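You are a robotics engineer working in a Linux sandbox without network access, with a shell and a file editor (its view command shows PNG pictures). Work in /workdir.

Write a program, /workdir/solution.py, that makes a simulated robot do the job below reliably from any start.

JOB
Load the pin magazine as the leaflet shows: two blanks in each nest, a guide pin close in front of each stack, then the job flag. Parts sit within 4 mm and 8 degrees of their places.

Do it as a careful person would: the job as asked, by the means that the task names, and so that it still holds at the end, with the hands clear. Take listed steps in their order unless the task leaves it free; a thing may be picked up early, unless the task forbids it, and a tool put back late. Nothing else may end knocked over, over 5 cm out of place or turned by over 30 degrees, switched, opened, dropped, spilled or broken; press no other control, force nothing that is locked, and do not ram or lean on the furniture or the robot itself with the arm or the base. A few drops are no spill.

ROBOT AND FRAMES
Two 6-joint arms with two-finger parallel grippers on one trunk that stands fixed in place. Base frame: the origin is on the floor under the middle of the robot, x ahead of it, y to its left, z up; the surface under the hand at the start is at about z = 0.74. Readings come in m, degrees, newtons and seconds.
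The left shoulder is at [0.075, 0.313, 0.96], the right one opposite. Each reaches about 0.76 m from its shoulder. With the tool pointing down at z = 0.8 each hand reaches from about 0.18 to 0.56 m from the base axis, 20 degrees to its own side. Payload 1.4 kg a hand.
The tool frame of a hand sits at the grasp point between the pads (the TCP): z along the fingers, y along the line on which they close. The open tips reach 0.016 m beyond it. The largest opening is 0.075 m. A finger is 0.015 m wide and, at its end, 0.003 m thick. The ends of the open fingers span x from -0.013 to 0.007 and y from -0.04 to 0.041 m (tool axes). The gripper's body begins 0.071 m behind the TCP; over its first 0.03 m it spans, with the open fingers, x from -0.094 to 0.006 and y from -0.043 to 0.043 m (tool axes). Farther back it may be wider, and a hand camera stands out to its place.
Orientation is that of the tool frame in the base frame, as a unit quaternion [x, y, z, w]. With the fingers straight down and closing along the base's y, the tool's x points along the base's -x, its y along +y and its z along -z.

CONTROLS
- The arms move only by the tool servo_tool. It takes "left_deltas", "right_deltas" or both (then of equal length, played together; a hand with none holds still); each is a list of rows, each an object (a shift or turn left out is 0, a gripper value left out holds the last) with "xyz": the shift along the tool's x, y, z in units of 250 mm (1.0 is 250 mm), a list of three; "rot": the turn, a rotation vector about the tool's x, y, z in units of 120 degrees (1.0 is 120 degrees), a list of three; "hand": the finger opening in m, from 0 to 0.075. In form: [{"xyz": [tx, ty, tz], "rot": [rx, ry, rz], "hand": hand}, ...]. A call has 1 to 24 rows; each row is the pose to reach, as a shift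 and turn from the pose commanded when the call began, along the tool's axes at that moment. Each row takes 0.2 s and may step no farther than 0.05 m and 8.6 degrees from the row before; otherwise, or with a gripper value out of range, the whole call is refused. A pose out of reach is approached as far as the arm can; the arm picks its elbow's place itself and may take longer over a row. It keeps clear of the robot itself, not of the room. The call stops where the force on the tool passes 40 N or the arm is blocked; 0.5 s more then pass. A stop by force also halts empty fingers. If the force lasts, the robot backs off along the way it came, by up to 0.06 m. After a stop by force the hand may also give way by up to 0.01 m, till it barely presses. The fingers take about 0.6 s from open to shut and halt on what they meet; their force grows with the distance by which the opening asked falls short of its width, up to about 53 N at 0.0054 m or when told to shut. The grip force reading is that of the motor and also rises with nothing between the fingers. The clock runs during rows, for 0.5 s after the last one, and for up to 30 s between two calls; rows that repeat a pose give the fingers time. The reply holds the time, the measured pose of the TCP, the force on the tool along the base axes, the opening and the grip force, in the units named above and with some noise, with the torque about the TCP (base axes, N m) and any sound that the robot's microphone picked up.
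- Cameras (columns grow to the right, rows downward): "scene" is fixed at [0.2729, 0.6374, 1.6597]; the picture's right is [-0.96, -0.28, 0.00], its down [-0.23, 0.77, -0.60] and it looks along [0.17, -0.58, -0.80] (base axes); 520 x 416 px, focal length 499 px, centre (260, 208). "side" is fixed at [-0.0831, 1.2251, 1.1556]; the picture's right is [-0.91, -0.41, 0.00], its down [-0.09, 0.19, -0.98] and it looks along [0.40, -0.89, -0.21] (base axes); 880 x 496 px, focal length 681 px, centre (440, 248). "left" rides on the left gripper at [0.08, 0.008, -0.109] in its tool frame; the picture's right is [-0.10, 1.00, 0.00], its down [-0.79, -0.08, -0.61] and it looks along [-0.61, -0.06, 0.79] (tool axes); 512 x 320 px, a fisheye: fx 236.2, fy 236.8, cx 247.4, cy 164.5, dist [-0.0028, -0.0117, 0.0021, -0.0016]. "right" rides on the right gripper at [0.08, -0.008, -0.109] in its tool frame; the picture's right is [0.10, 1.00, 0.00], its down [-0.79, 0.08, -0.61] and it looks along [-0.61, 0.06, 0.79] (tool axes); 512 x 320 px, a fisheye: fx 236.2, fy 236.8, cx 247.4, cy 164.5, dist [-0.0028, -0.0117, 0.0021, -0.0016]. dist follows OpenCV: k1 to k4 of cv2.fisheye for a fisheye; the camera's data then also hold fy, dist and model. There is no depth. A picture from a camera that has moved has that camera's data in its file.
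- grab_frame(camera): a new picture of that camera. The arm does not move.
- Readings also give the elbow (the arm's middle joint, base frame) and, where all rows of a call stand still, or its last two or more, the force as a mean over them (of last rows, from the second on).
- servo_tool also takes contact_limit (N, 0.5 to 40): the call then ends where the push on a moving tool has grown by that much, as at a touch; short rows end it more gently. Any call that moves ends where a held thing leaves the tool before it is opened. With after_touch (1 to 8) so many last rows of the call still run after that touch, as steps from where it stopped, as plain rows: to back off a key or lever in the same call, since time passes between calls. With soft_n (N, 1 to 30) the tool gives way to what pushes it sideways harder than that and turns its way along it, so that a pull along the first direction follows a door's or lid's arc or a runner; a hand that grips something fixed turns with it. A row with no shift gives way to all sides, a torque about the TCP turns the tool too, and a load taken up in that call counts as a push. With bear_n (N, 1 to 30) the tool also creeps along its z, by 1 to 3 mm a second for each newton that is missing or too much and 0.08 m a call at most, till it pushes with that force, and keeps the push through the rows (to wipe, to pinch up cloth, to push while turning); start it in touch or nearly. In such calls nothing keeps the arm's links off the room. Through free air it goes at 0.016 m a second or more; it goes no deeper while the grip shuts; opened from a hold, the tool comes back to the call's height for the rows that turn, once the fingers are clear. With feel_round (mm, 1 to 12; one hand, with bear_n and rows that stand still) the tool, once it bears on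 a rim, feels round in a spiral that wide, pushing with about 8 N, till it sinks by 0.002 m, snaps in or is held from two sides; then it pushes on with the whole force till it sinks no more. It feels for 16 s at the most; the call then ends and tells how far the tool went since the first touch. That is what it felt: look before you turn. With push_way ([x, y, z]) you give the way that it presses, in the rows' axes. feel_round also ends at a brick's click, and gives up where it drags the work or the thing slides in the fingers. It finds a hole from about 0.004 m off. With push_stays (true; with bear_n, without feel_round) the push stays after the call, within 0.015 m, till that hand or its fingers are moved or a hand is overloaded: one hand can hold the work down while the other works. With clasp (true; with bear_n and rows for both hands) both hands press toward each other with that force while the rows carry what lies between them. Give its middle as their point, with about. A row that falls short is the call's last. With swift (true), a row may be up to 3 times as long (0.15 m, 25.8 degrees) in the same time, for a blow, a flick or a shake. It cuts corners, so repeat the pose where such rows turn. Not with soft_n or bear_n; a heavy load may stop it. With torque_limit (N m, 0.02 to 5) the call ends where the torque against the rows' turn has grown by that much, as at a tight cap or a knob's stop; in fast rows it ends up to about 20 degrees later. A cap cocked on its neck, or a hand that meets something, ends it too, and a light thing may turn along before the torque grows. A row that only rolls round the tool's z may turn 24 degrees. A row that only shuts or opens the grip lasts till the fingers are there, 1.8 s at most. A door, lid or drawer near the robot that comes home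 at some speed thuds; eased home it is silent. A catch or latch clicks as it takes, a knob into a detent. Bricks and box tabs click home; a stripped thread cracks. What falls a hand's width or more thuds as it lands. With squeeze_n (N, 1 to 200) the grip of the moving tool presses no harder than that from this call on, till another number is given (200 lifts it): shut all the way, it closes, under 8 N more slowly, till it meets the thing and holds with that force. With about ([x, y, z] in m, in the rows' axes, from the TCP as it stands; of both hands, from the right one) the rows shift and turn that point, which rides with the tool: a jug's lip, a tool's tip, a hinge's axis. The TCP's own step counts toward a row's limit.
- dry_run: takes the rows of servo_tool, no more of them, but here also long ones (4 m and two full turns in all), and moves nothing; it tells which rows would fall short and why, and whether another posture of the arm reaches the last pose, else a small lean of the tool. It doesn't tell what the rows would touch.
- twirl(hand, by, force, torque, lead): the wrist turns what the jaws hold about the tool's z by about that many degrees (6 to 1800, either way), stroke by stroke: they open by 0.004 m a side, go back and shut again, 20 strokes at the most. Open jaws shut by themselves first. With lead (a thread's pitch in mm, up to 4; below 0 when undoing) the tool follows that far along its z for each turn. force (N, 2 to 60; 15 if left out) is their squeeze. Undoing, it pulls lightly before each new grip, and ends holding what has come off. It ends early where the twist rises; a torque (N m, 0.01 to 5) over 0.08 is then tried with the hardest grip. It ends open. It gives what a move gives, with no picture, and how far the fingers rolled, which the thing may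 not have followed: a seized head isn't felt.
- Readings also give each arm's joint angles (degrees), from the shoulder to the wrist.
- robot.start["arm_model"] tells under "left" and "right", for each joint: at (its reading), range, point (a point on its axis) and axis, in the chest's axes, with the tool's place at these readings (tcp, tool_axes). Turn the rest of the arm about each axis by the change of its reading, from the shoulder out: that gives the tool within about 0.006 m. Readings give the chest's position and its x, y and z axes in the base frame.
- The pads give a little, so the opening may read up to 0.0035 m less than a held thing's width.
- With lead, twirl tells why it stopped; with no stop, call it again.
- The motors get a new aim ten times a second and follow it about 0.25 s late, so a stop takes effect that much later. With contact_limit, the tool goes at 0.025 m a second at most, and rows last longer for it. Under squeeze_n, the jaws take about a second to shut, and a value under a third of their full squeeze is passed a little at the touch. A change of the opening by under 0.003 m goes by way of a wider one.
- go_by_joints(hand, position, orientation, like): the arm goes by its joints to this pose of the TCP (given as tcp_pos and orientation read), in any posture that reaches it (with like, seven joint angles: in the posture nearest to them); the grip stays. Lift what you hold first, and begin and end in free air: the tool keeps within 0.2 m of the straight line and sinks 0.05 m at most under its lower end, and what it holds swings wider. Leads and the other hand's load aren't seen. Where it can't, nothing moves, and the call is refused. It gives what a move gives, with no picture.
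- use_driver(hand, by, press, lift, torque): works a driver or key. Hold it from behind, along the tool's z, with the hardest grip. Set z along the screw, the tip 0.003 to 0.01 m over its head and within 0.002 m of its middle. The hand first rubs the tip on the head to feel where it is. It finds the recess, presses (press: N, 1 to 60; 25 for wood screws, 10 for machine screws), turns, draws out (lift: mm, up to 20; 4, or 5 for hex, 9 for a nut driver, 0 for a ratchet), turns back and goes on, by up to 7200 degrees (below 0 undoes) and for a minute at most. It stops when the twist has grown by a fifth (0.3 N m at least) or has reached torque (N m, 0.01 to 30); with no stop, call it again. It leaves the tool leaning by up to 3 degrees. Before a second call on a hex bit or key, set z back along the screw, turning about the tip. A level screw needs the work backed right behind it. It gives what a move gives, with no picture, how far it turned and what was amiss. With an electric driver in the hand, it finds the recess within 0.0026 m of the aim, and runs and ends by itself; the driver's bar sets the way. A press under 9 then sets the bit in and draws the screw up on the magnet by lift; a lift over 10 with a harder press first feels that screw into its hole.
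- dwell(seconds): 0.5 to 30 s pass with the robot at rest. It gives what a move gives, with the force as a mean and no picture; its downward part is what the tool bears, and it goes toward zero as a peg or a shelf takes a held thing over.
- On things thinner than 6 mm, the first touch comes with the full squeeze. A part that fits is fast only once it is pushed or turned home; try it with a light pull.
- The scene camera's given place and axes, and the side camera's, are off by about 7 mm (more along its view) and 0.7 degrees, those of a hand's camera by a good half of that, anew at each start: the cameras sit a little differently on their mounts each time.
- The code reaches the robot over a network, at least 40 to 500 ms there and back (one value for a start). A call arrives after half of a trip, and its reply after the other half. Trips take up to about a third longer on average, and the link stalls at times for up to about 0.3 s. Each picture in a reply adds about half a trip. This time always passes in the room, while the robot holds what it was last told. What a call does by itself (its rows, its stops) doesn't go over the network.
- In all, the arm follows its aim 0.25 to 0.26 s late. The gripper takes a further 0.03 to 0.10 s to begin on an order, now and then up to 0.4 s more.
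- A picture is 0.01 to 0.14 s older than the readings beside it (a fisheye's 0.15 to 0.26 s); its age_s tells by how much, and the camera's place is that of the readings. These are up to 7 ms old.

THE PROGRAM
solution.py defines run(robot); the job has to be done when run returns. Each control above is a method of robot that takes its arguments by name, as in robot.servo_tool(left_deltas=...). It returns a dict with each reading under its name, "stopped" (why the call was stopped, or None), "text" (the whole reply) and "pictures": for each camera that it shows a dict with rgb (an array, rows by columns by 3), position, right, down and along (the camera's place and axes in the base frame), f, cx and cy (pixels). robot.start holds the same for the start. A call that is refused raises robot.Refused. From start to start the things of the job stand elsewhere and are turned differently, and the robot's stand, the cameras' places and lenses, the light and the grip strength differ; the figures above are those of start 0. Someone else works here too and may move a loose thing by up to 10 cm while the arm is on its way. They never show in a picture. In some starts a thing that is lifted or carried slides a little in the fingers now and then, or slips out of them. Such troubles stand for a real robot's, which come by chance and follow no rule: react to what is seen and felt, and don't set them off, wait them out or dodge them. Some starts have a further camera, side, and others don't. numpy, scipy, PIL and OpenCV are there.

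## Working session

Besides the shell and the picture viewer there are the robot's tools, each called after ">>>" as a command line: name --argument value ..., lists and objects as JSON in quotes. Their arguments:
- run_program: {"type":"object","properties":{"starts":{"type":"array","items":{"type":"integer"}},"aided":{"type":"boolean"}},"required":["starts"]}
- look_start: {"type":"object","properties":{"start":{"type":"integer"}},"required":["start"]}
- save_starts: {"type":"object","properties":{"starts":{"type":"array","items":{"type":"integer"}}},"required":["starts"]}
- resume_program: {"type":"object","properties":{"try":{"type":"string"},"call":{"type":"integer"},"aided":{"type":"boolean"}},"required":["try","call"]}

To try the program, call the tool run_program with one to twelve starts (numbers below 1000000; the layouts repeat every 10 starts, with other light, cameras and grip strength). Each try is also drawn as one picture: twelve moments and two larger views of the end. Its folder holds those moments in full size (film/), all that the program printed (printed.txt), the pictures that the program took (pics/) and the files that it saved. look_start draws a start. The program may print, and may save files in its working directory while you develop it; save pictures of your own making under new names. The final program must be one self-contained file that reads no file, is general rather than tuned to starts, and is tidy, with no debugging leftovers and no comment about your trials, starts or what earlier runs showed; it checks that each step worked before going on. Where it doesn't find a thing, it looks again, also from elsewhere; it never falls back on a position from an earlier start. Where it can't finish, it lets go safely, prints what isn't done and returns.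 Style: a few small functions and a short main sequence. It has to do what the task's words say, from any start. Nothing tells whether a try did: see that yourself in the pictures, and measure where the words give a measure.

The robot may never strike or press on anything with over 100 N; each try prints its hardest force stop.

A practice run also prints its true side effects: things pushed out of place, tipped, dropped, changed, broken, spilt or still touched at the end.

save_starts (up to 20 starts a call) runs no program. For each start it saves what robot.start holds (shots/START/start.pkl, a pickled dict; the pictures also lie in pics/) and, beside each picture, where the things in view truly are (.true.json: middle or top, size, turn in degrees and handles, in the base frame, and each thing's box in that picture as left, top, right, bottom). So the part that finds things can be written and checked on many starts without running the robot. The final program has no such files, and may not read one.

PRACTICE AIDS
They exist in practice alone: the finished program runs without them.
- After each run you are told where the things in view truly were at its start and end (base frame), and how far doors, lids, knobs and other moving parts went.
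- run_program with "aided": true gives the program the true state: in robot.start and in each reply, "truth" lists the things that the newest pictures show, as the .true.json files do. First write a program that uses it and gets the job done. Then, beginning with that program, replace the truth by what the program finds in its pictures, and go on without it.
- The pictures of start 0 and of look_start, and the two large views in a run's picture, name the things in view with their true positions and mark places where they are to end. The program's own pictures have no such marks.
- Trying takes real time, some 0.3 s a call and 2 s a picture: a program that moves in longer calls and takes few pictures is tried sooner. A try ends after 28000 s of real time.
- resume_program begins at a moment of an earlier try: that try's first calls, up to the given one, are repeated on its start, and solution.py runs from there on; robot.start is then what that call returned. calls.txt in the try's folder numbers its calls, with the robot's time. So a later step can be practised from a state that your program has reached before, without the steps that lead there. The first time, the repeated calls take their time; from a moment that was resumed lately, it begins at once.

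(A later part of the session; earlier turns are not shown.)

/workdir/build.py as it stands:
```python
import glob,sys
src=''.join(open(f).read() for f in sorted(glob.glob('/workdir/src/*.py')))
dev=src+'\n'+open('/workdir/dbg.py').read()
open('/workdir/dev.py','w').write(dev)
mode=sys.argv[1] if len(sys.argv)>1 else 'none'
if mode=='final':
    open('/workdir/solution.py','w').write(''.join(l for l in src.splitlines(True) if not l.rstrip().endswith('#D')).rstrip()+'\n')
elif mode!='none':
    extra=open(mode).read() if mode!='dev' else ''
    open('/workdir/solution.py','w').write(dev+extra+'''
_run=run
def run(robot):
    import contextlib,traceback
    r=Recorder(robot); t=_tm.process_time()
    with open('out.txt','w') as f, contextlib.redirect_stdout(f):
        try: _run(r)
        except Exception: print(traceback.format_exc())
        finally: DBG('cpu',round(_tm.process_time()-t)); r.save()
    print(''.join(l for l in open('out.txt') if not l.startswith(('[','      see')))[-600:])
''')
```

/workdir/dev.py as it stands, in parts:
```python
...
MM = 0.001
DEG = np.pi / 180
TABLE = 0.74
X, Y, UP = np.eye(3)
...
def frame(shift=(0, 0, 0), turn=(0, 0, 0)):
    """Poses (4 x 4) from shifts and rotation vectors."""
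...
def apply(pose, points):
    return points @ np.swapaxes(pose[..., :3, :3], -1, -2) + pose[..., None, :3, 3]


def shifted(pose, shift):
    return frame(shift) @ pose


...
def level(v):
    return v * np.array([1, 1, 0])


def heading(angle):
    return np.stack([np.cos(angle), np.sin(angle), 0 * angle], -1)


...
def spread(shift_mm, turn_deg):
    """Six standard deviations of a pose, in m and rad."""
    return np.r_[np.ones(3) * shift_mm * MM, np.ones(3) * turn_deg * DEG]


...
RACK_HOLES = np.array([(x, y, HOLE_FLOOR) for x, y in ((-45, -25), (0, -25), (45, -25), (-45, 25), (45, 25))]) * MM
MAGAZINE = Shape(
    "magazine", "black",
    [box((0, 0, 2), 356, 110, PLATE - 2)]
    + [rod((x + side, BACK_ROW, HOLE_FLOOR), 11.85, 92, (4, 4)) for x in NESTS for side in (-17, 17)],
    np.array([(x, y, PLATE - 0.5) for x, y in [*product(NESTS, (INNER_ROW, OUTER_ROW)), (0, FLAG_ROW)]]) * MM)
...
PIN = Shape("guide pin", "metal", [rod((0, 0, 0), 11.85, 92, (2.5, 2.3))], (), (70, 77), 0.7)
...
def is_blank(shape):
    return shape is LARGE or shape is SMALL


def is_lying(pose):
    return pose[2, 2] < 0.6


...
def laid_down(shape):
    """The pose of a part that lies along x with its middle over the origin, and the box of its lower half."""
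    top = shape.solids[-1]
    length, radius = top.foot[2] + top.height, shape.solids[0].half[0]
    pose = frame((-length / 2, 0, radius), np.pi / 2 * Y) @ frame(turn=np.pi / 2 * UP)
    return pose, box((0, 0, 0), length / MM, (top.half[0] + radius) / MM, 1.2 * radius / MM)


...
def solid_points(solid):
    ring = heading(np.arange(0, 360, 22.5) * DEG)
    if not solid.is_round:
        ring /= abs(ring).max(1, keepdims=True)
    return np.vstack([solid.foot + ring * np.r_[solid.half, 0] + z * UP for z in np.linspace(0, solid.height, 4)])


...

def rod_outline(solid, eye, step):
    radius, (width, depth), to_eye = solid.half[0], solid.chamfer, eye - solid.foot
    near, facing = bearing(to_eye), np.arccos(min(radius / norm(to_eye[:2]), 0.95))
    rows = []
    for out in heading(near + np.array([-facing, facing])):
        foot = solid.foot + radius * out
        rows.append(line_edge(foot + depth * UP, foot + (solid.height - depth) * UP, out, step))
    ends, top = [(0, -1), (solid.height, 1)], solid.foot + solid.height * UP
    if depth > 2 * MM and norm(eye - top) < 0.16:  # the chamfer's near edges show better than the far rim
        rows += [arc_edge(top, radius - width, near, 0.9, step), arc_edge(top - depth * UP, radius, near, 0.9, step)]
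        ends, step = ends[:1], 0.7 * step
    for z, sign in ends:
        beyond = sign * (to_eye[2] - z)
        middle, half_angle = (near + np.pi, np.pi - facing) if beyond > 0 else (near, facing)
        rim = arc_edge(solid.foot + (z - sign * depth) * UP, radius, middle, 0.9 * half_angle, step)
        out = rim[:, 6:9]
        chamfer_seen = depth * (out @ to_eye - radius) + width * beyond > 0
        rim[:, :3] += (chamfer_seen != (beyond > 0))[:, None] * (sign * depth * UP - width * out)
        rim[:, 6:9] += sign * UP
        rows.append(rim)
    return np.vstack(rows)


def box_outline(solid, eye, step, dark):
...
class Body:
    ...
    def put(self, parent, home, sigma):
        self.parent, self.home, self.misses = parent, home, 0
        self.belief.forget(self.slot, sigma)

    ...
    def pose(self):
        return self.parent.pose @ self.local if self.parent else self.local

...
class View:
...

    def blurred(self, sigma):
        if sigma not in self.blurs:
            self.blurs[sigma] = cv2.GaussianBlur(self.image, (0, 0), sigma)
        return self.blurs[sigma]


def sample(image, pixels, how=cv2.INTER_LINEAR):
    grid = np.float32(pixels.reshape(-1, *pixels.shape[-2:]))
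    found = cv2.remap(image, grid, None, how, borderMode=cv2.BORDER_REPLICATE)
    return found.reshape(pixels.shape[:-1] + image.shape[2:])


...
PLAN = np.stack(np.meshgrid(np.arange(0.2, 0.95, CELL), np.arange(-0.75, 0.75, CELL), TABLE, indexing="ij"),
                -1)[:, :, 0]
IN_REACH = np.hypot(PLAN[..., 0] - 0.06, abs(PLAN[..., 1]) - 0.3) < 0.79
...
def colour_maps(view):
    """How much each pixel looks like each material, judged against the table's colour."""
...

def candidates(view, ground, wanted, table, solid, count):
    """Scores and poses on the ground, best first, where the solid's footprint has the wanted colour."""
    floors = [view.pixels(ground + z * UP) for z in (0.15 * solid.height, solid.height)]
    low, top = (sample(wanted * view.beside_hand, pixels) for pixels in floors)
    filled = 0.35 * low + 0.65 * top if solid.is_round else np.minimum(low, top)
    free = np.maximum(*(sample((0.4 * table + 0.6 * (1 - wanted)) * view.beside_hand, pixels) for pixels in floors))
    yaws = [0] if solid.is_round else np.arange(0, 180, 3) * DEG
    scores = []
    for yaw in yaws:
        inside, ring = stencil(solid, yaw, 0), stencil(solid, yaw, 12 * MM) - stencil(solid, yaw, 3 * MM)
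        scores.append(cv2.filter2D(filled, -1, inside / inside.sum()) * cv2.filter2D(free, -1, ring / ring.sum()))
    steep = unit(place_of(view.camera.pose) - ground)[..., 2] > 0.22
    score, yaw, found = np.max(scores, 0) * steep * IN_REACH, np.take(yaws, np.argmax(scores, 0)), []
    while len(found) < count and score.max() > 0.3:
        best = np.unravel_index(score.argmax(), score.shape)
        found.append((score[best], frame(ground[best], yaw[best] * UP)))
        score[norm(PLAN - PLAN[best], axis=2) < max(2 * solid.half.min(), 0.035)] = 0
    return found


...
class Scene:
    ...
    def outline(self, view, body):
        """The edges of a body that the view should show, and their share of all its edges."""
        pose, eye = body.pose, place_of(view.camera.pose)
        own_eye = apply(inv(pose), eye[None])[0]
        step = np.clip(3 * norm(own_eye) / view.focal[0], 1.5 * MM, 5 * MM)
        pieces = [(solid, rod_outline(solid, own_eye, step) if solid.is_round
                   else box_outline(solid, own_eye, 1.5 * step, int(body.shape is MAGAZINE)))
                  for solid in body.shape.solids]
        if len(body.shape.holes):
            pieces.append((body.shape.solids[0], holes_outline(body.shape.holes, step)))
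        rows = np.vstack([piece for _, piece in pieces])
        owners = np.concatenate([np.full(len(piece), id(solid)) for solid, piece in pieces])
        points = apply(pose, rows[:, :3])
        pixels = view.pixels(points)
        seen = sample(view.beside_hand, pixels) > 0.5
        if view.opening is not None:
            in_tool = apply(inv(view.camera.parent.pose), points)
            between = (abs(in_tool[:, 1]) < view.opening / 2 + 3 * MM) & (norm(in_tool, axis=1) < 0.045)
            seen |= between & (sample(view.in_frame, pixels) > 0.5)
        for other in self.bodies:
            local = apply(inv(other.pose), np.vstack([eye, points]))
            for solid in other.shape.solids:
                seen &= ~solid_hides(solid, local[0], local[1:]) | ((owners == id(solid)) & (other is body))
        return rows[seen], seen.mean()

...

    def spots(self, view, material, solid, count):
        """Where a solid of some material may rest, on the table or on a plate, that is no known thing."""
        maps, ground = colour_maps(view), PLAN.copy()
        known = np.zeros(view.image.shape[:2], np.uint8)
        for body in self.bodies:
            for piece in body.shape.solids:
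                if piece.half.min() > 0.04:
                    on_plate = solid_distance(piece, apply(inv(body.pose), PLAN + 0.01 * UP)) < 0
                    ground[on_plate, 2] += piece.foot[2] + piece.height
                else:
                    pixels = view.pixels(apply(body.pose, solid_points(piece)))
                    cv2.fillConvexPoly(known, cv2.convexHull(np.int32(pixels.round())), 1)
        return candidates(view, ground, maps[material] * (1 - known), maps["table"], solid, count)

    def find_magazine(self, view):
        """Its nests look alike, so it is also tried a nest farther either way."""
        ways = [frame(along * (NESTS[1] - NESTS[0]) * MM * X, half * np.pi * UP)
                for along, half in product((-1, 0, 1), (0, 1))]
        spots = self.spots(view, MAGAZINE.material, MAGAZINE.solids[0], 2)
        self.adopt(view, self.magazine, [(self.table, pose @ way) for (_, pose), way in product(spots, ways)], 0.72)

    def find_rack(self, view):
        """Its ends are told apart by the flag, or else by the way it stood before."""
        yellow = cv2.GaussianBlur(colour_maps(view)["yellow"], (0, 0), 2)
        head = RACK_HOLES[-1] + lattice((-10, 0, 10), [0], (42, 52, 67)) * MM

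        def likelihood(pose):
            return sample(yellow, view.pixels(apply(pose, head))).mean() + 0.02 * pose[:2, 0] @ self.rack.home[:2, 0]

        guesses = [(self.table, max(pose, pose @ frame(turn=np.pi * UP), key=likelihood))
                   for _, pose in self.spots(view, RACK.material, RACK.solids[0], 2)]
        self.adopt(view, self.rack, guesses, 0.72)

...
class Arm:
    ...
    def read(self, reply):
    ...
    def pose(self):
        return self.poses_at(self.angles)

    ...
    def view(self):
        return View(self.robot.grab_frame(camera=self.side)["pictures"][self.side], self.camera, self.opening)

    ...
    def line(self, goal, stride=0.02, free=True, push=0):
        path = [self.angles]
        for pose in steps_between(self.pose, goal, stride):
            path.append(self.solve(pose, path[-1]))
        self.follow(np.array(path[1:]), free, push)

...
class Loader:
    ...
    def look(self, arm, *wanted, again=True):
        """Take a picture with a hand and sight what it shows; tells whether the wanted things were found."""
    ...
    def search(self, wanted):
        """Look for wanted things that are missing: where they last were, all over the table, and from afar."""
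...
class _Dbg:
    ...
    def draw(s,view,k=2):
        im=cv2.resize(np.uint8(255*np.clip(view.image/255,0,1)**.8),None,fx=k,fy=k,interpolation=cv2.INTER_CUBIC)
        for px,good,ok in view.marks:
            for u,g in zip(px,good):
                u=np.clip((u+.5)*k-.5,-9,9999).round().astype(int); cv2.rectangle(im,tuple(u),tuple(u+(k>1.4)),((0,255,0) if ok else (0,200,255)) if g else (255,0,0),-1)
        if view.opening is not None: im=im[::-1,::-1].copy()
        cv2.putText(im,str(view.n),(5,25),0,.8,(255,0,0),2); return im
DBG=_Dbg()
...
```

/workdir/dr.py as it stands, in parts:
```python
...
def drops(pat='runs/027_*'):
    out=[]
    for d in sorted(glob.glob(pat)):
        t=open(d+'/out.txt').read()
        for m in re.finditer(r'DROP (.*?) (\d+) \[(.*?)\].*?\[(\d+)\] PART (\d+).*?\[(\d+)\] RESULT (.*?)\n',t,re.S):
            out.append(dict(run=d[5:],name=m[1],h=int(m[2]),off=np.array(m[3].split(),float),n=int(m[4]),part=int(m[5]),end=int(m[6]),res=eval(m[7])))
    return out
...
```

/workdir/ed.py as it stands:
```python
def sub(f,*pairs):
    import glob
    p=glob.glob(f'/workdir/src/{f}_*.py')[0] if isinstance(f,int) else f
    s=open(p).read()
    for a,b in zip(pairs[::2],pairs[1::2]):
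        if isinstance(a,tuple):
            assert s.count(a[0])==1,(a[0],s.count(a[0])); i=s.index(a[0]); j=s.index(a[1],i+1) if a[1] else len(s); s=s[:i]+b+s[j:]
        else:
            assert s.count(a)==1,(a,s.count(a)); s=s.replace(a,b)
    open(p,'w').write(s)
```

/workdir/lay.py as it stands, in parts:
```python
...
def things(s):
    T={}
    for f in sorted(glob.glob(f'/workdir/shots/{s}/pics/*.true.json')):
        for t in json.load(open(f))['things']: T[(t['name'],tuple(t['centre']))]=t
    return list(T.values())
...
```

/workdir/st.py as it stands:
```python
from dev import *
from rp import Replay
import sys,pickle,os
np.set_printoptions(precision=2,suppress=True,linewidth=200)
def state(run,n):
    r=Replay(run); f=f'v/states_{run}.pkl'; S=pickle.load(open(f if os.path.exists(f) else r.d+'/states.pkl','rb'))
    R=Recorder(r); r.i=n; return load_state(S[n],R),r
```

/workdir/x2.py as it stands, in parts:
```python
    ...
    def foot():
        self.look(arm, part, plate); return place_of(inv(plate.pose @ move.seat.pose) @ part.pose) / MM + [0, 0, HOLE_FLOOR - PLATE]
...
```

View /workdir/v/a.png

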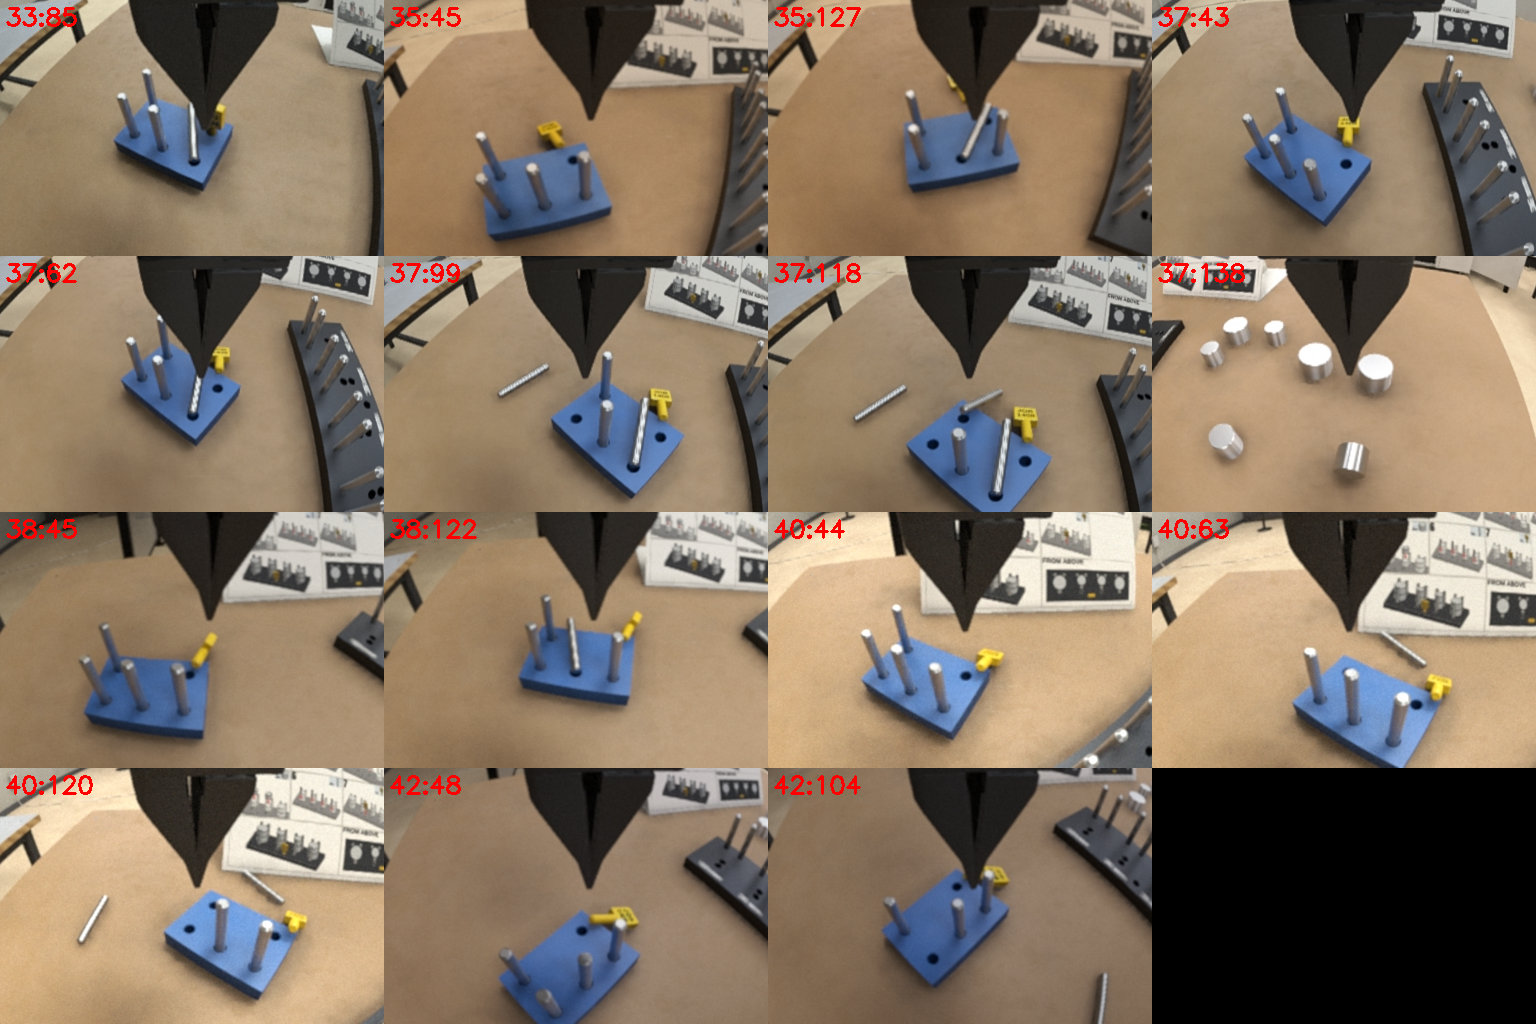

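```bash
cd /workdir && export OMP_NUM_THREADS=1 OPENBLAS_NUM_THREADS=1 && cat rp.py && sed -n 1,108p src/1_geometry.py && sed -n 158,221p src/1_geometry.py
```

```text
import pickle,glob
class Replay:
    class Refused(Exception): pass
    def __init__(s,name):
        s.d=sorted(glob.glob(f'/workdir/runs/*{name}'))[-1]; s.start,s.log=pickle.load(open(s.d+'/rec.pkl','rb')); s.i=0; s.stop=len(s.log)
    def __getattr__(s,n):
        def f(**k):
            if s.i>=s.stop: raise KeyboardInterrupt
            m,kk,a=s.log[s.i]; s.i+=1
            if m!=n or k.keys()!=kk.keys(): raise KeyboardInterrupt(f'diverged at {s.i}')
            return a
        return f
"""Load the pin magazine: eight blanks, four guide pins and the job flag, in the leaflet's order.

The arms read their own poses only roughly, so one Kalman filter estimates the errors of arms and
cameras together with the places of all things, from their outlines in the pictures. Grips are
chosen by search: reach is short, and the hand has little room between the pins.
"""
from collections import Counter, namedtuple
from itertools import product

import cv2
import numpy as np
from numpy.linalg import inv, norm
from scipy.spatial.transform import Rotation

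MM = 0.001
DEG = np.pi / 180
TABLE = 0.74
X, Y, UP = np.eye(3)


class Setback(Exception):
    """A step did not work out; the message tells what was seen or felt."""


# ---------------------------------------------------------------- poses

def frame(shift=(0, 0, 0), turn=(0, 0, 0)):
    """Poses (4 x 4) from shifts and rotation vectors."""
    shift, turn = np.broadcast_arrays(np.asarray(shift, float), np.asarray(turn, float))
    pose = np.zeros(shift.shape[:-1] + (4, 4))
    turns = Rotation.from_rotvec(turn.reshape(-1, 3).copy()).as_matrix()
    pose[..., :3, :3] = turns.reshape(shift.shape + (3,))
    pose[..., :3, 3] = shift
    pose[..., 3, 3] = 1
    return pose


def turn_of(pose):
    turns = Rotation.from_matrix(pose[..., :3, :3].reshape(-1, 3, 3)).as_rotvec()
    return turns.reshape(pose.shape[:-2] + (3,))


def place_of(pose):
    return pose[..., :3, 3]


def twist_of(pose):
    return np.concatenate([place_of(pose), turn_of(pose)], -1)


def apply(pose, points):
    return points @ np.swapaxes(pose[..., :3, :3], -1, -2) + pose[..., None, :3, 3]


def shifted(pose, shift):
    return frame(shift) @ pose


def unit(v):
    return v / (norm(v, axis=-1, keepdims=True) + 1e-12)


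def level(v):
    return v * np.array([1, 1, 0])


def heading(angle):
    return np.stack([np.cos(angle), np.sin(angle), 0 * angle], -1)


def bearing(v):
    return np.arctan2(v[..., 1], v[..., 0])


def wrapped(angle):
    return (angle + np.pi) % (2 * np.pi) - np.pi


def spread(shift_mm, turn_deg):
    """Six standard deviations of a pose, in m and rad."""
    return np.r_[np.ones(3) * shift_mm * MM, np.ones(3) * turn_deg * DEG]


def hand_turn(spin, pitch):
    """The tool tipped by pitch from straight down toward the bearing spin; the jaws close level."""
    spin, pitch = np.broadcast_arrays(spin, pitch)
    return frame(turn=spin[..., None] * UP) @ frame(turn=(np.pi - pitch[..., None]) * Y)


# ---------------------------------------------------------------- shapes

# An upright box or cylinder; foot is the middle of its underside, chamfer a width and a depth.
Solid = namedtuple("Solid", "foot half height is_round chamfer")
# Tip heights: how many mm above its foot the fingertips may be on a gripped thing, the firmer grip first.
Shape = namedtuple("Shape", "name material solids holes tip_heights weight", defaults=((), (), 0))
Seat = namedtuple("Seat", "name shape parent pose")


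def box(foot, length, width, height):
    return Solid(np.array(foot) * MM, np.array([length, width]) * MM / 2, height * MM, False, None)


def rod(foot, diameter, height, chamfer):
    return Solid(np.array(foot) * MM, np.full(2, diameter * MM / 2), height * MM, True, np.array(chamfer) * MM)


# The magazine's own axes, in mm: x along its row of nests, y toward its fixed pins.
NESTS = (-129, -43, 43, 129)
def seats_of(magazine):
    """The places to fill, in the leaflet's order."""
    nests = [(n, NESTS[n - 1], shape, row) for shape, row, numbers in
             ((LARGE, OUTER_ROW, (1, 4)), (SMALL, INNER_ROW, (2, 3))) for n in numbers]
    seats = []
    for (layer, word), (n, x, shape, _) in product(enumerate(("lower", "upper")), nests):
        y = BACK_ROW - np.sqrt((shape.solids[0].half[0] / MM + 6) ** 2 - 17 ** 2)
        seats.append((f"the {word} blank of nest {n}", shape, (x, y, PLATE + layer * BLANK_HEIGHT)))
    seats += [(f"the guide pin of nest {n}", PIN, (x, row, HOLE_FLOOR)) for n, x, _, row in nests]
    seats.append(("the job flag", FLAG, (0, FLAG_ROW, HOLE_FLOOR)))
    return [Seat(name, shape, magazine, frame(np.array(place) * MM)) for name, shape, place in seats]


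def lattice(xs, ys, zs):
    return np.stack(np.meshgrid(xs, ys, zs, indexing="ij"), -1).reshape(-1, 3)


def finger_points(opening, side):
    rows = []
    for z in np.r_[16:-20:-4, -20:-56:-7] * MM:
        xs = np.linspace(np.interp(z, FINGER_Z, FINGER_SLANT), TIP[0], 4)
        ys = opening / 2 + np.linspace(0, np.interp(z, FINGER_Z, FINGER_THICKNESS), 2 + (z < -0.02))
        rows.append(lattice(xs, side * ys, [z]))
    return np.vstack(rows)


def palm_points(opening):
    half = max(opening / 2 + 26 * MM, 50 * MM)
    return lattice(np.array([-96, -40, -15, 9]) * MM, np.linspace(-half, half, 11), [-0.055, -0.07, -0.085])


def hand_points(opening):
    """Points on fingers, palm, wrist and camera; the camera's lie a little outside it."""
    edge = np.array([-13, 0, 13]) * MM
    camera = apply(frame((0.087, 0, -0.118), -37 * DEG * Y), lattice(edge, 1.7 * edge, edge))
    stalk = lattice(np.arange(-0.01, 0.08, 0.01), edge, [-0.112])
    wrist = lattice([-0.01], 2 * edge, np.arange(-0.2, -0.09, 0.015))
    return np.vstack([finger_points(opening, 1), finger_points(opening, -1), palm_points(opening),
                      camera, stalk, wrist])


def solid_points(solid):
    ring = heading(np.arange(0, 360, 22.5) * DEG)
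    if not solid.is_round:
        ring /= abs(ring).max(1, keepdims=True)
    return np.vstack([solid.foot + ring * np.r_[solid.half, 0] + z * UP for z in np.linspace(0, solid.height, 4)])


def shape_points(shape):
    return np.vstack([solid_points(solid) for solid in shape.solids])


def solid_distance(solid, points):
    """How far points lie outside a solid; below zero inside it."""
    p = points - solid.foot
    if solid.is_round:
        side = np.hypot(p[..., 0], p[..., 1]) - solid.half[0]
    else:
        over = abs(p[..., :2]) - solid.half
        side = norm(np.maximum(over, 0), axis=-1) + np.minimum(over.max(-1), 0)
    end = abs(p[..., 2] - solid.height / 2) - solid.height / 2
    return np.hypot(np.maximum(side, 0), np.maximum(end, 0)) + np.minimum(np.maximum(side, end), 0)
```

```bash
cd /workdir && export OMP_NUM_THREADS=1 OPENBLAS_NUM_THREADS=1 && cat > fall.py <<'E'
"passive replay of searches after drops"
from st import *
from dr import drops
import io,contextlib,re,glob,time
def play(L,r,a,b,each=None):
    for i in range(a,b):
        name,k,rep=r.log[i]
        if name=='grab_frame':
            r.i=DBG.n=i
            if k['camera'] in('left','right'):
                L.look(L.arms[k['camera']=='right'])
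                if each: each(i+1)
        else:
            for x in L.arms:
                if f'{x.side}_deltas' in k or k.get('hand')==x.side: x.read(rep)
def judge(L,b,T):
    h=max(x.foot[2]+x.height for x in b.shape.solids)/2; m=DBG.mag
    e=apply(frame([*m['centre'][:2],TABLE],m['yaw']*DEG*UP)@inv(L.scene.magazine.pose)@b.pose,h*UP[None])[0]
    t=min((t for t in T if t['name']==b.shape.name),key=lambda t:norm(t['centre']-e),default=None)
    if t is None or norm(t['centre']-e)>.02: return f'FALSE {b.shape.name[:2]}{e.round(2)}'
    return f"{b.shape.name[:2]}{((e-t['centre'])*1e3).round().astype(int)} {np.degrees(np.arccos(b.pose[2,2].clip(-1,1))):.0f}/{t['tilt']}"
if __name__=='__main__':
    DBG.quiet=len(sys.argv)<3; DBG.keep=not DBG.quiet
    for x in drops():
        if not re.search(sys.argv[1],f"{x['run'][-2:]}:{x['n']}"): continue
        L,r=state(x['run'],x['n']); sc=L.scene; sc.glimpses=[]; sc.mirages=[]; miss=sc.missing; when={}; T=[]; t0=time.time()
        def each(n):
            T.extend(DBG.truth)
            for b in miss:
                if b.parent and b not in when: when[b]=len(seen)
            seen.append(n)
        seen=[]; play(L,r,x['n'],x['end'],each)
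        print(f"{x['run'][-2:]}:{x['n']}",x['name'][:2],f'{time.time()-t0:.0f}s',' | '.join(f'v{when[b]} '+judge(L,b,T) if b.parent else 'MISS '+b.shape.name[:2] for b in miss),flush=True)
    if DBG.views: cv2.imwrite('v/a.png',np.vstack([DBG.draw(v,2)[160:] for v in DBG.views[-3:]])[:,:,::-1])
E
python build.py; (python fall.py '^3[357]' > v/p1.txt 2>&1 & python fall.py '^(38|4)' > v/p2.txt 2>&1; wait); cat v/p1.txt v/p2.txt | sed 's/  */ /g; s/\[ /[/g' | cut -c1-190 | awk 'NR%8==5 || NR%8==1 || NR%8==6'
```

```text
33:45 jo 2s v0 jo[-2 -1 0] 1/0
33:120 gu 5s v0 gu[-2 -1 0] 0/0 | v0 gu[-2 -1 0] 0/0 | v0 FALSE gu[0.78 0.19 0.75] | v1 gu[-1 0 0] 0/0 | v0 jo[-1 -1 0] 0/0
33:143 sm 9s v0 sm[1 0 0] 0/0 | v0 gu[-2 -1 0] 0/0 | v0 gu[-3 -1 0] 1/0 | v0 FALSE gu[0.54 0.69 0.79] | v1 FALSE gu[0.81 -0.14 0.75] | v2 jo[-1 0 0] 0/0
35:61 gu 9s v0 gu[1 1 0] 0/0 | MISS jo
35:146 sm 7s v0 sm[-2 0 0] 0/0 | v0 FALSE gu[0.75 0.25 0.75] | v0 FALSE gu[0.76 -0.09 0.75] | v1 FALSE gu[0.49 0.1 0.79] | v1 gu[1 1 0] 0/0 | v0 jo[5 7 0] 90/90
35:166 sm 9s v0 sm[-2 1 0] 0/0 | v0 sm[-2 0 0] 0/0 | v0 gu[0 1 0] 0/0 | v0 gu[1 1 0] 0/0 | v0 gu[1 0 0] 0/0 | v2 FALSE gu[0.76 -0.08 0.75] | v0 jo[7 13 0] 90/90
37:60 gu 12s v0 sm[2 2 0] 0/0 | v1 FALSE gu[0.83 0.38 0.75] | MISS jo
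37:135 sm 12s v0 sm[2 2 0] 0/0 | v0 sm[3 1 0] 90/90 | v0 FALSE gu[0.54 0.18 0.79] | v0 FALSE gu[0.81 0.05 0.75] | v1 gu[-1 0 0] 0/0 | v2 FALSE gu[0.82 0.15 0.75] | MISS jo
37:155 sm 11s v0 sm[1 1 0] 0/0 | v0 sm[4 4 -2] 0/90 | v0 sm[1 2 0] 0/0 | v1 FALSE gu[0.61 0.13 0.77] | v1 FALSE gu[0.61 0.46 0.75] | MISS gu | MISS gu | MISS jo
38:61 gu 8s v0 gu[-2 1 0] 0/0 | v2 FALSE jo[0.63 0.26 0.75]
38:141 sm 10s v0 sm[1 -1 0] 0/0 | v0 FALSE gu[0.78 0.16 0.75] | v2 FALSE gu[0.76 -0.15 0.75] | MISS gu | MISS gu | v0 FALSE jo[0.67 0.34 0.75]
38:162 sm 15s v0 sm[2 0 0] 0/0 | v2 sm[2 0 0] 0/0 | v0 gu[-2 1 0] 1/0 | v0 gu[-2 1 0] 0/0 | v0 gu[-2 1 0] 1/0 | v2 FALSE gu[0.76 -0.15 0.75] | v0 FALSE jo[0.67 0.3 0.75]
40:61 gu 8s v0 FALSE gu[0.77 -0.07 0.75] | MISS jo
40:139 sm 15s v0 sm[-1 0 0] 0/0 | v0 gu[2 -1 0] 1/0 | v0 gu[2 -1 0] 0/0 | MISS gu | MISS gu | MISS jo
40:159 sm 15s v0 sm[-1 -2 0] 0/0 | v1 sm[-2 0 0] 0/0 | v0 gu[2 -1 0] 0/0 | v0 FALSE gu[0.71 0.01 0.75] | v1 gu[3 -1 0] 0/0 | MISS gu | MISS jo
42:64 gu 8s v0 gu[3 1 0] 0/0 | MISS jo
42:143 sm 9s v0 sm[-1 0 0] 0/0 | v0 gu[1 -1 0] 0/0 | v1 gu[2 0 0] 1/0 | v1 gu[3 1 0] 1/0 | v2 FALSE gu[0.78 -0. 0.75] | v0 jo[-8 8 -16] 90/118
42:169 sm 10s v0 sm[-1 0 0] 0/0 | v0 sm[-3 0 0] 0/0 | v1 gu[1 0 0] 1/0 | v1 gu[1 -1 0] 0/0 | v1 gu[3 1 0] 0/0 | MISS gu | MISS jo
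```

```bash
cd /workdir && export OMP_NUM_THREADS=1 OPENBLAS_NUM_THREADS=1 && python - <<'E'
from ed import sub
sub(1,('def solid_points(solid):','def solid_distance'),'''def solid_points(solid, rings=4):
    ring = heading(np.arange(0, 360, 22.5) * DEG)
    if not solid.is_round:
        ring /= abs(ring).max(1, keepdims=True)
    return np.vstack([solid.foot + ring * np.r_[solid.half, 0] + z * UP for z in np.linspace(0, solid.height, rings)])


def shape_points(shape, rings=4):
    return np.vstack([solid_points(solid, rings) for solid in shape.solids])


''',
'def rod_outline(solid, eye, step):','def rod_outline(solid, eye, step, dark):',
'(solid.height - depth) * UP, out, step))','(solid.height - depth) * UP, out, step, dark))')
sub(2,'''        pieces = [(solid, rod_outline(solid, own_eye, step) if solid.is_round
                   else box_outline(solid, own_eye, 1.5 * step, int(body.shape is MAGAZINE)))
                  for solid in body.shape.solids]
''','''        dark = int(body.shape is MAGAZINE or is_blank(body.shape) and is_lying(pose))
        pieces = [(solid, rod_outline(solid, own_eye, step, dark) if solid.is_round
                   else box_outline(solid, own_eye, 1.5 * step, dark)) for solid in body.shape.solids]
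''',
('    def spots(self','    def find_magazine'),'''    def ground(self, points):
        """The places on the table, the magazine's plate or the rack that lie under some points."""
        ground = level(points) + TABLE * UP
        for body in (self.magazine, self.rack):
            plate = body.shape.solids[0]
            on_plate = (abs(apply(inv(body.pose), ground)[..., :2]) < plate.half).all(-1)
            ground[on_plate & bool(body.parent), 2] += plate.foot[2] + plate.height
        return ground

    def unexplained(self, view, material):
        """How much each pixel looks like a material without belonging to a known part or pin."""
        known = np.zeros(view.image.shape[:2], np.uint8)
        for body in self.bodies:
            for solid in body.shape.solids[body in (self.magazine, self.rack):]:
                pixels = view.pixels(apply(body.pose, solid_points(solid)))
                cv2.fillConvexPoly(known, cv2.convexHull(np.int32(pixels.round())), 1)
        return view.colours[material] * (1 - known) * view.beside_hand

    def spots(self, view, material, solid, count, zone=IN_REACH):
        return candidates(view, self.ground(PLAN), self.unexplained(view, material), solid, count, zone)

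    def toppled(self, view, shape, spot):
        """The pose near a spot in which a pin or flag rests on both its halves and best covers its colour."""
        lying, wanted = laid_down(shape)[0], self.unexplained(view, shape.material) + 0.3 * (1 - view.beside_hand)
        points, poses = apply(lying, shape_points(shape, 24 // len(shape.solids))[::2]), np.array([spot] * 100)
        for scale in np.geomspace(1, 0.02, 14):
            moves = self.belief.random.normal(0, scale * spread((15, 15, 0), (40, 20, 120)), (25, len(poses), 6))
            poses = (poses @ frame(moves[..., :3], moves[..., 3:])).reshape(-1, 4, 4)
            cloud = apply(poses, points)
            gaps = [half.min(1) for half in np.split((cloud - self.ground(cloud))[..., 2], 2, 1)]
            poses = shifted(poses, -np.outer(np.minimum(*gaps), UP))
            score = sample(wanted, view.pixels(apply(poses, points))).mean(1) - 0.02 * np.ptp(gaps, 0) / MM
            poses = poses[np.argsort(-score)[:30]]
        DBG.line.append(f"<{score.max():.2f}>")  #D
        return poses[0] @ lying

''',
('def candidates(view','    yaws = '),'''def candidates(view, ground, wanted, solid, count, zone):
    """Scores and poses on the ground, best first, where the solid's footprint has the wanted colour."""
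    floors = [view.pixels(ground + z * UP) for z in (0.15 * solid.height, solid.height)]
    low, top = (sample(wanted, pixels) for pixels in floors)
    filled = 0.35 * low + 0.65 * top if solid.is_round else np.minimum(low, top)
    plain = (0.4 * view.colours["table"] + 0.6 * (1 - wanted)) * view.beside_hand
    free = np.maximum(*(sample(plain, pixels) for pixels in floors))
''','* steep * IN_REACH','* steep * zone',
'''    def blurred(self, sigma):''','''    @cached_property
    def colours(self):
        return colour_maps(self)

    def blurred(self, sigma):''','colour_maps(view)["yellow"]','view.colours["yellow"]')
sub(1,'from itertools','from functools import cached_property\nfrom itertools')
E
python build.py; cat > t30.py <<'E'
from fall import *
DBG.quiet=True; ims=[]
for x in drops():
    key=f"{x['run'][-2:]}:{x['n']}"
    if key not in sys.argv[1].split(): continue
    L,r=state(x['run'],x['n']); sc=L.scene; part=sc.things[x['part']]; row=[]
    for b in sc.missing:
        if b.shape is PIN and b is not part and any(t['tilt']<5 and norm(t['centre'][:2]-b.pose[:2,3])<.015 for t in r.log[x['end']-1][2]['truth']):
            b.put(sc.rack,frame(RACK_HOLES[sc.things.index(b)-10]),spread(.4,.4))
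    def survey(view):
        sh=part.shape; w=sc.unexplained(view,sh.material); S=sc.spots(view,sh.material,laid_down(sh)[1],3)
        im=np.uint8(view.image*.5+w[...,None]*127); o=[]
        for s,p in S:
            DBG.line=[]; q=sc.toppled(view,sh,p); old=part.home; part.home=q
            o.append(f'{s:.2f}{DBG.line[0]}'+judge(L,part,DBG.truth+r.log[x['end']-1][2]['truth'])); part.home=old
            for u in view.pixels(apply(q,np.outer([0,.035,.07],UP))): cv2.circle(im,tuple(np.int32(u.round())),1,(255,0,0),-1)
        print(key,' | '.join(o)); row.append(im[::-1,::-1][64:])
    sc.survey=survey; play(L,r,x['n'],x['end']); ims.append(np.hstack(row))
cv2.imwrite(sys.argv[2],np.vstack(ims)[:,:,::-1])
E
(python t30.py '33:83 35:125 37:116 38:119 40:118 42:102' v/a.png > v/p1.txt 2>&1 & python t30.py '35:42 37:40 38:42 40:42 42:45' v/b.png > v/p2.txt 2>&1; wait); cat v/p1.txt v/p2.txt | sed 's/  */ /g; s/\[ /[/g' | cut -c1-190
```

```text
33:83 0.51<1.00>FALSE gu[0.86 0.2 0.75] | 0.49<1.00>FALSE gu[0.83 0.18 0.75] | 0.43<1.00>FALSE gu[0.83 0.17 0.75]
33:83 0.52<1.00>FALSE gu[0.85 0.2 0.75] | 0.50<1.00>FALSE gu[0.84 0.2 0.75] | 0.37<1.00>FALSE gu[0.85 0.19 0.75]
33:83 0.45<0.54>FALSE gu[0.36 0.15 0.77] | 0.44<0.56>FALSE gu[0.39 0.08 0.75] | 0.42<0.62>FALSE gu[0.56 0.47 0.77]
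35:125 0.62<1.00>FALSE gu[0.85 -0.2 0.75] | 0.60<1.00>FALSE gu[0.8 -0.16 0.75] | 0.59<0.80>FALSE gu[0.57 0.02 0.77]
35:125 0.53<1.00>FALSE gu[0.8 0.27 0.75] | 0.53<1.00>FALSE gu[0.77 0.24 0.75] | 0.46<1.00>FALSE gu[0.77 0.19 0.75]
35:125 0.49<0.71>FALSE gu[0.5 0.03 0.75] | 0.45<0.74>FALSE gu[0.61 0.01 0.77] | 0.43<0.71>gu[7 -4 0] 90/90
37:116 0.58<0.64>gu[2 4 0] 90/90 | 0.50<0.60>gu[1 2 0] 90/90 | 0.47<1.00>FALSE gu[0.82 0.06 0.75]
37:116 0.57<0.68>gu[1 6 0] 114/116 | 0.51<0.59>gu[1 6 0] 90/90 | 0.50<1.00>FALSE gu[0.87 0.39 0.75]
37:116 0.57<0.63>gu[3 2 0] 90/90 | 0.52<0.98>FALSE gu[0.69 -0.13 0.75] | 0.45<0.98>FALSE gu[0.7 -0.13 0.75]
38:119 0.52<1.00>FALSE gu[0.85 -0.29 0.75] | 0.52<0.64>FALSE gu[0.63 0.36 0.77] | 0.51<1.00>FALSE gu[0.83 0.18 0.75]
38:119 0.53<1.00>FALSE gu[0.81 0.17 0.75] | 0.51<1.00>FALSE gu[0.81 0.17 0.75] | 0.43<1.00>FALSE gu[0.81 0. 0.75]
38:119 0.54<1.00>FALSE gu[0.76 -0.16 0.75] | 0.53<0.95>FALSE gu[0.34 -0.18 0.75] | 0.53<0.92>FALSE gu[0.35 -0.12 0.77]
40:118 0.85<0.68>gu[7 -1 0] 90/90 | 0.65<1.00>FALSE gu[0.78 -0.1 0.75] | 0.64<1.00>FALSE gu[0.75 -0.07 0.75]
40:118 0.81<0.68>gu[5 4 0] 90/90 | 0.56<1.00>FALSE gu[0.75 0.32 0.75] | 0.51<1.00>FALSE gu[0.8 0.37 0.75]
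40:118 0.83<0.68>gu[6 1 0] 90/90 | 0.66<0.99>FALSE gu[0.82 -0.16 0.75] | 0.65<0.99>FALSE gu[0.78 -0.12 0.75]
42:102 0.51<1.00>FALSE gu[0.83 -0.44 0.75] | 0.49<1.00>FALSE gu[0.89 -0.5 0.75] | 0.46<1.00>FALSE gu[0.79 -0.34 0.75]
42:102 0.50<1.00>FALSE gu[0.82 -0. 0.75] | 0.44<0.63>FALSE gu[0.54 0.01 0.77] | 0.44<1.00>FALSE gu[0.83 0.01 0.75]
42:102 0.55<0.80>FALSE gu[0.32 -0.11 0.77] | 0.51<0.58>gu[-1 -5 0] 90/90 | 0.42<0.80>FALSE gu[0.32 -0.11 0.77]
35:42 0.54<0.94>jo[0 5 5] 57/113
35:42 0.37<0.85>jo[-4 2 5] 56/113
35:42 0.58<0.95>jo[4 2 4] 60/113
37:40 0.34<0.88>jo[-15 0 13] 31/114
37:40 0.57<0.95>jo[3 -6 4] 58/114
37:40 0.55<0.96>jo[1 2 5] 54/114
38:42 0.58<0.96>jo[16 -7 -4] 59/109
38:42 0.65<0.98>jo[11 -3 -3] 57/109 | 0.34<0.98>jo[16 -5 -4] 60/109
38:42 0.68<0.97>jo[11 -7 -3] 57/109 | 0.33<0.97>jo[10 -7 -3] 57/109
40:42 0.44<0.88>jo[3 -4 2] 49/124 | 0.34<0.89>jo[1 -4 3] 47/124
40:42 0.53<0.96>jo[0 -9 5] 42/124
40:42 0.46<0.85>jo[3 -2 3] 47/124 | 0.34<0.85>jo[-1 1 5] 43/124
42:45 0.49<0.92>jo[-1 3 10] 36/118
42:45 0.35<0.74>jo[-3 8 10] 34/118
42:45 0.49<0.95>jo[0 -4 5] 51/118
```

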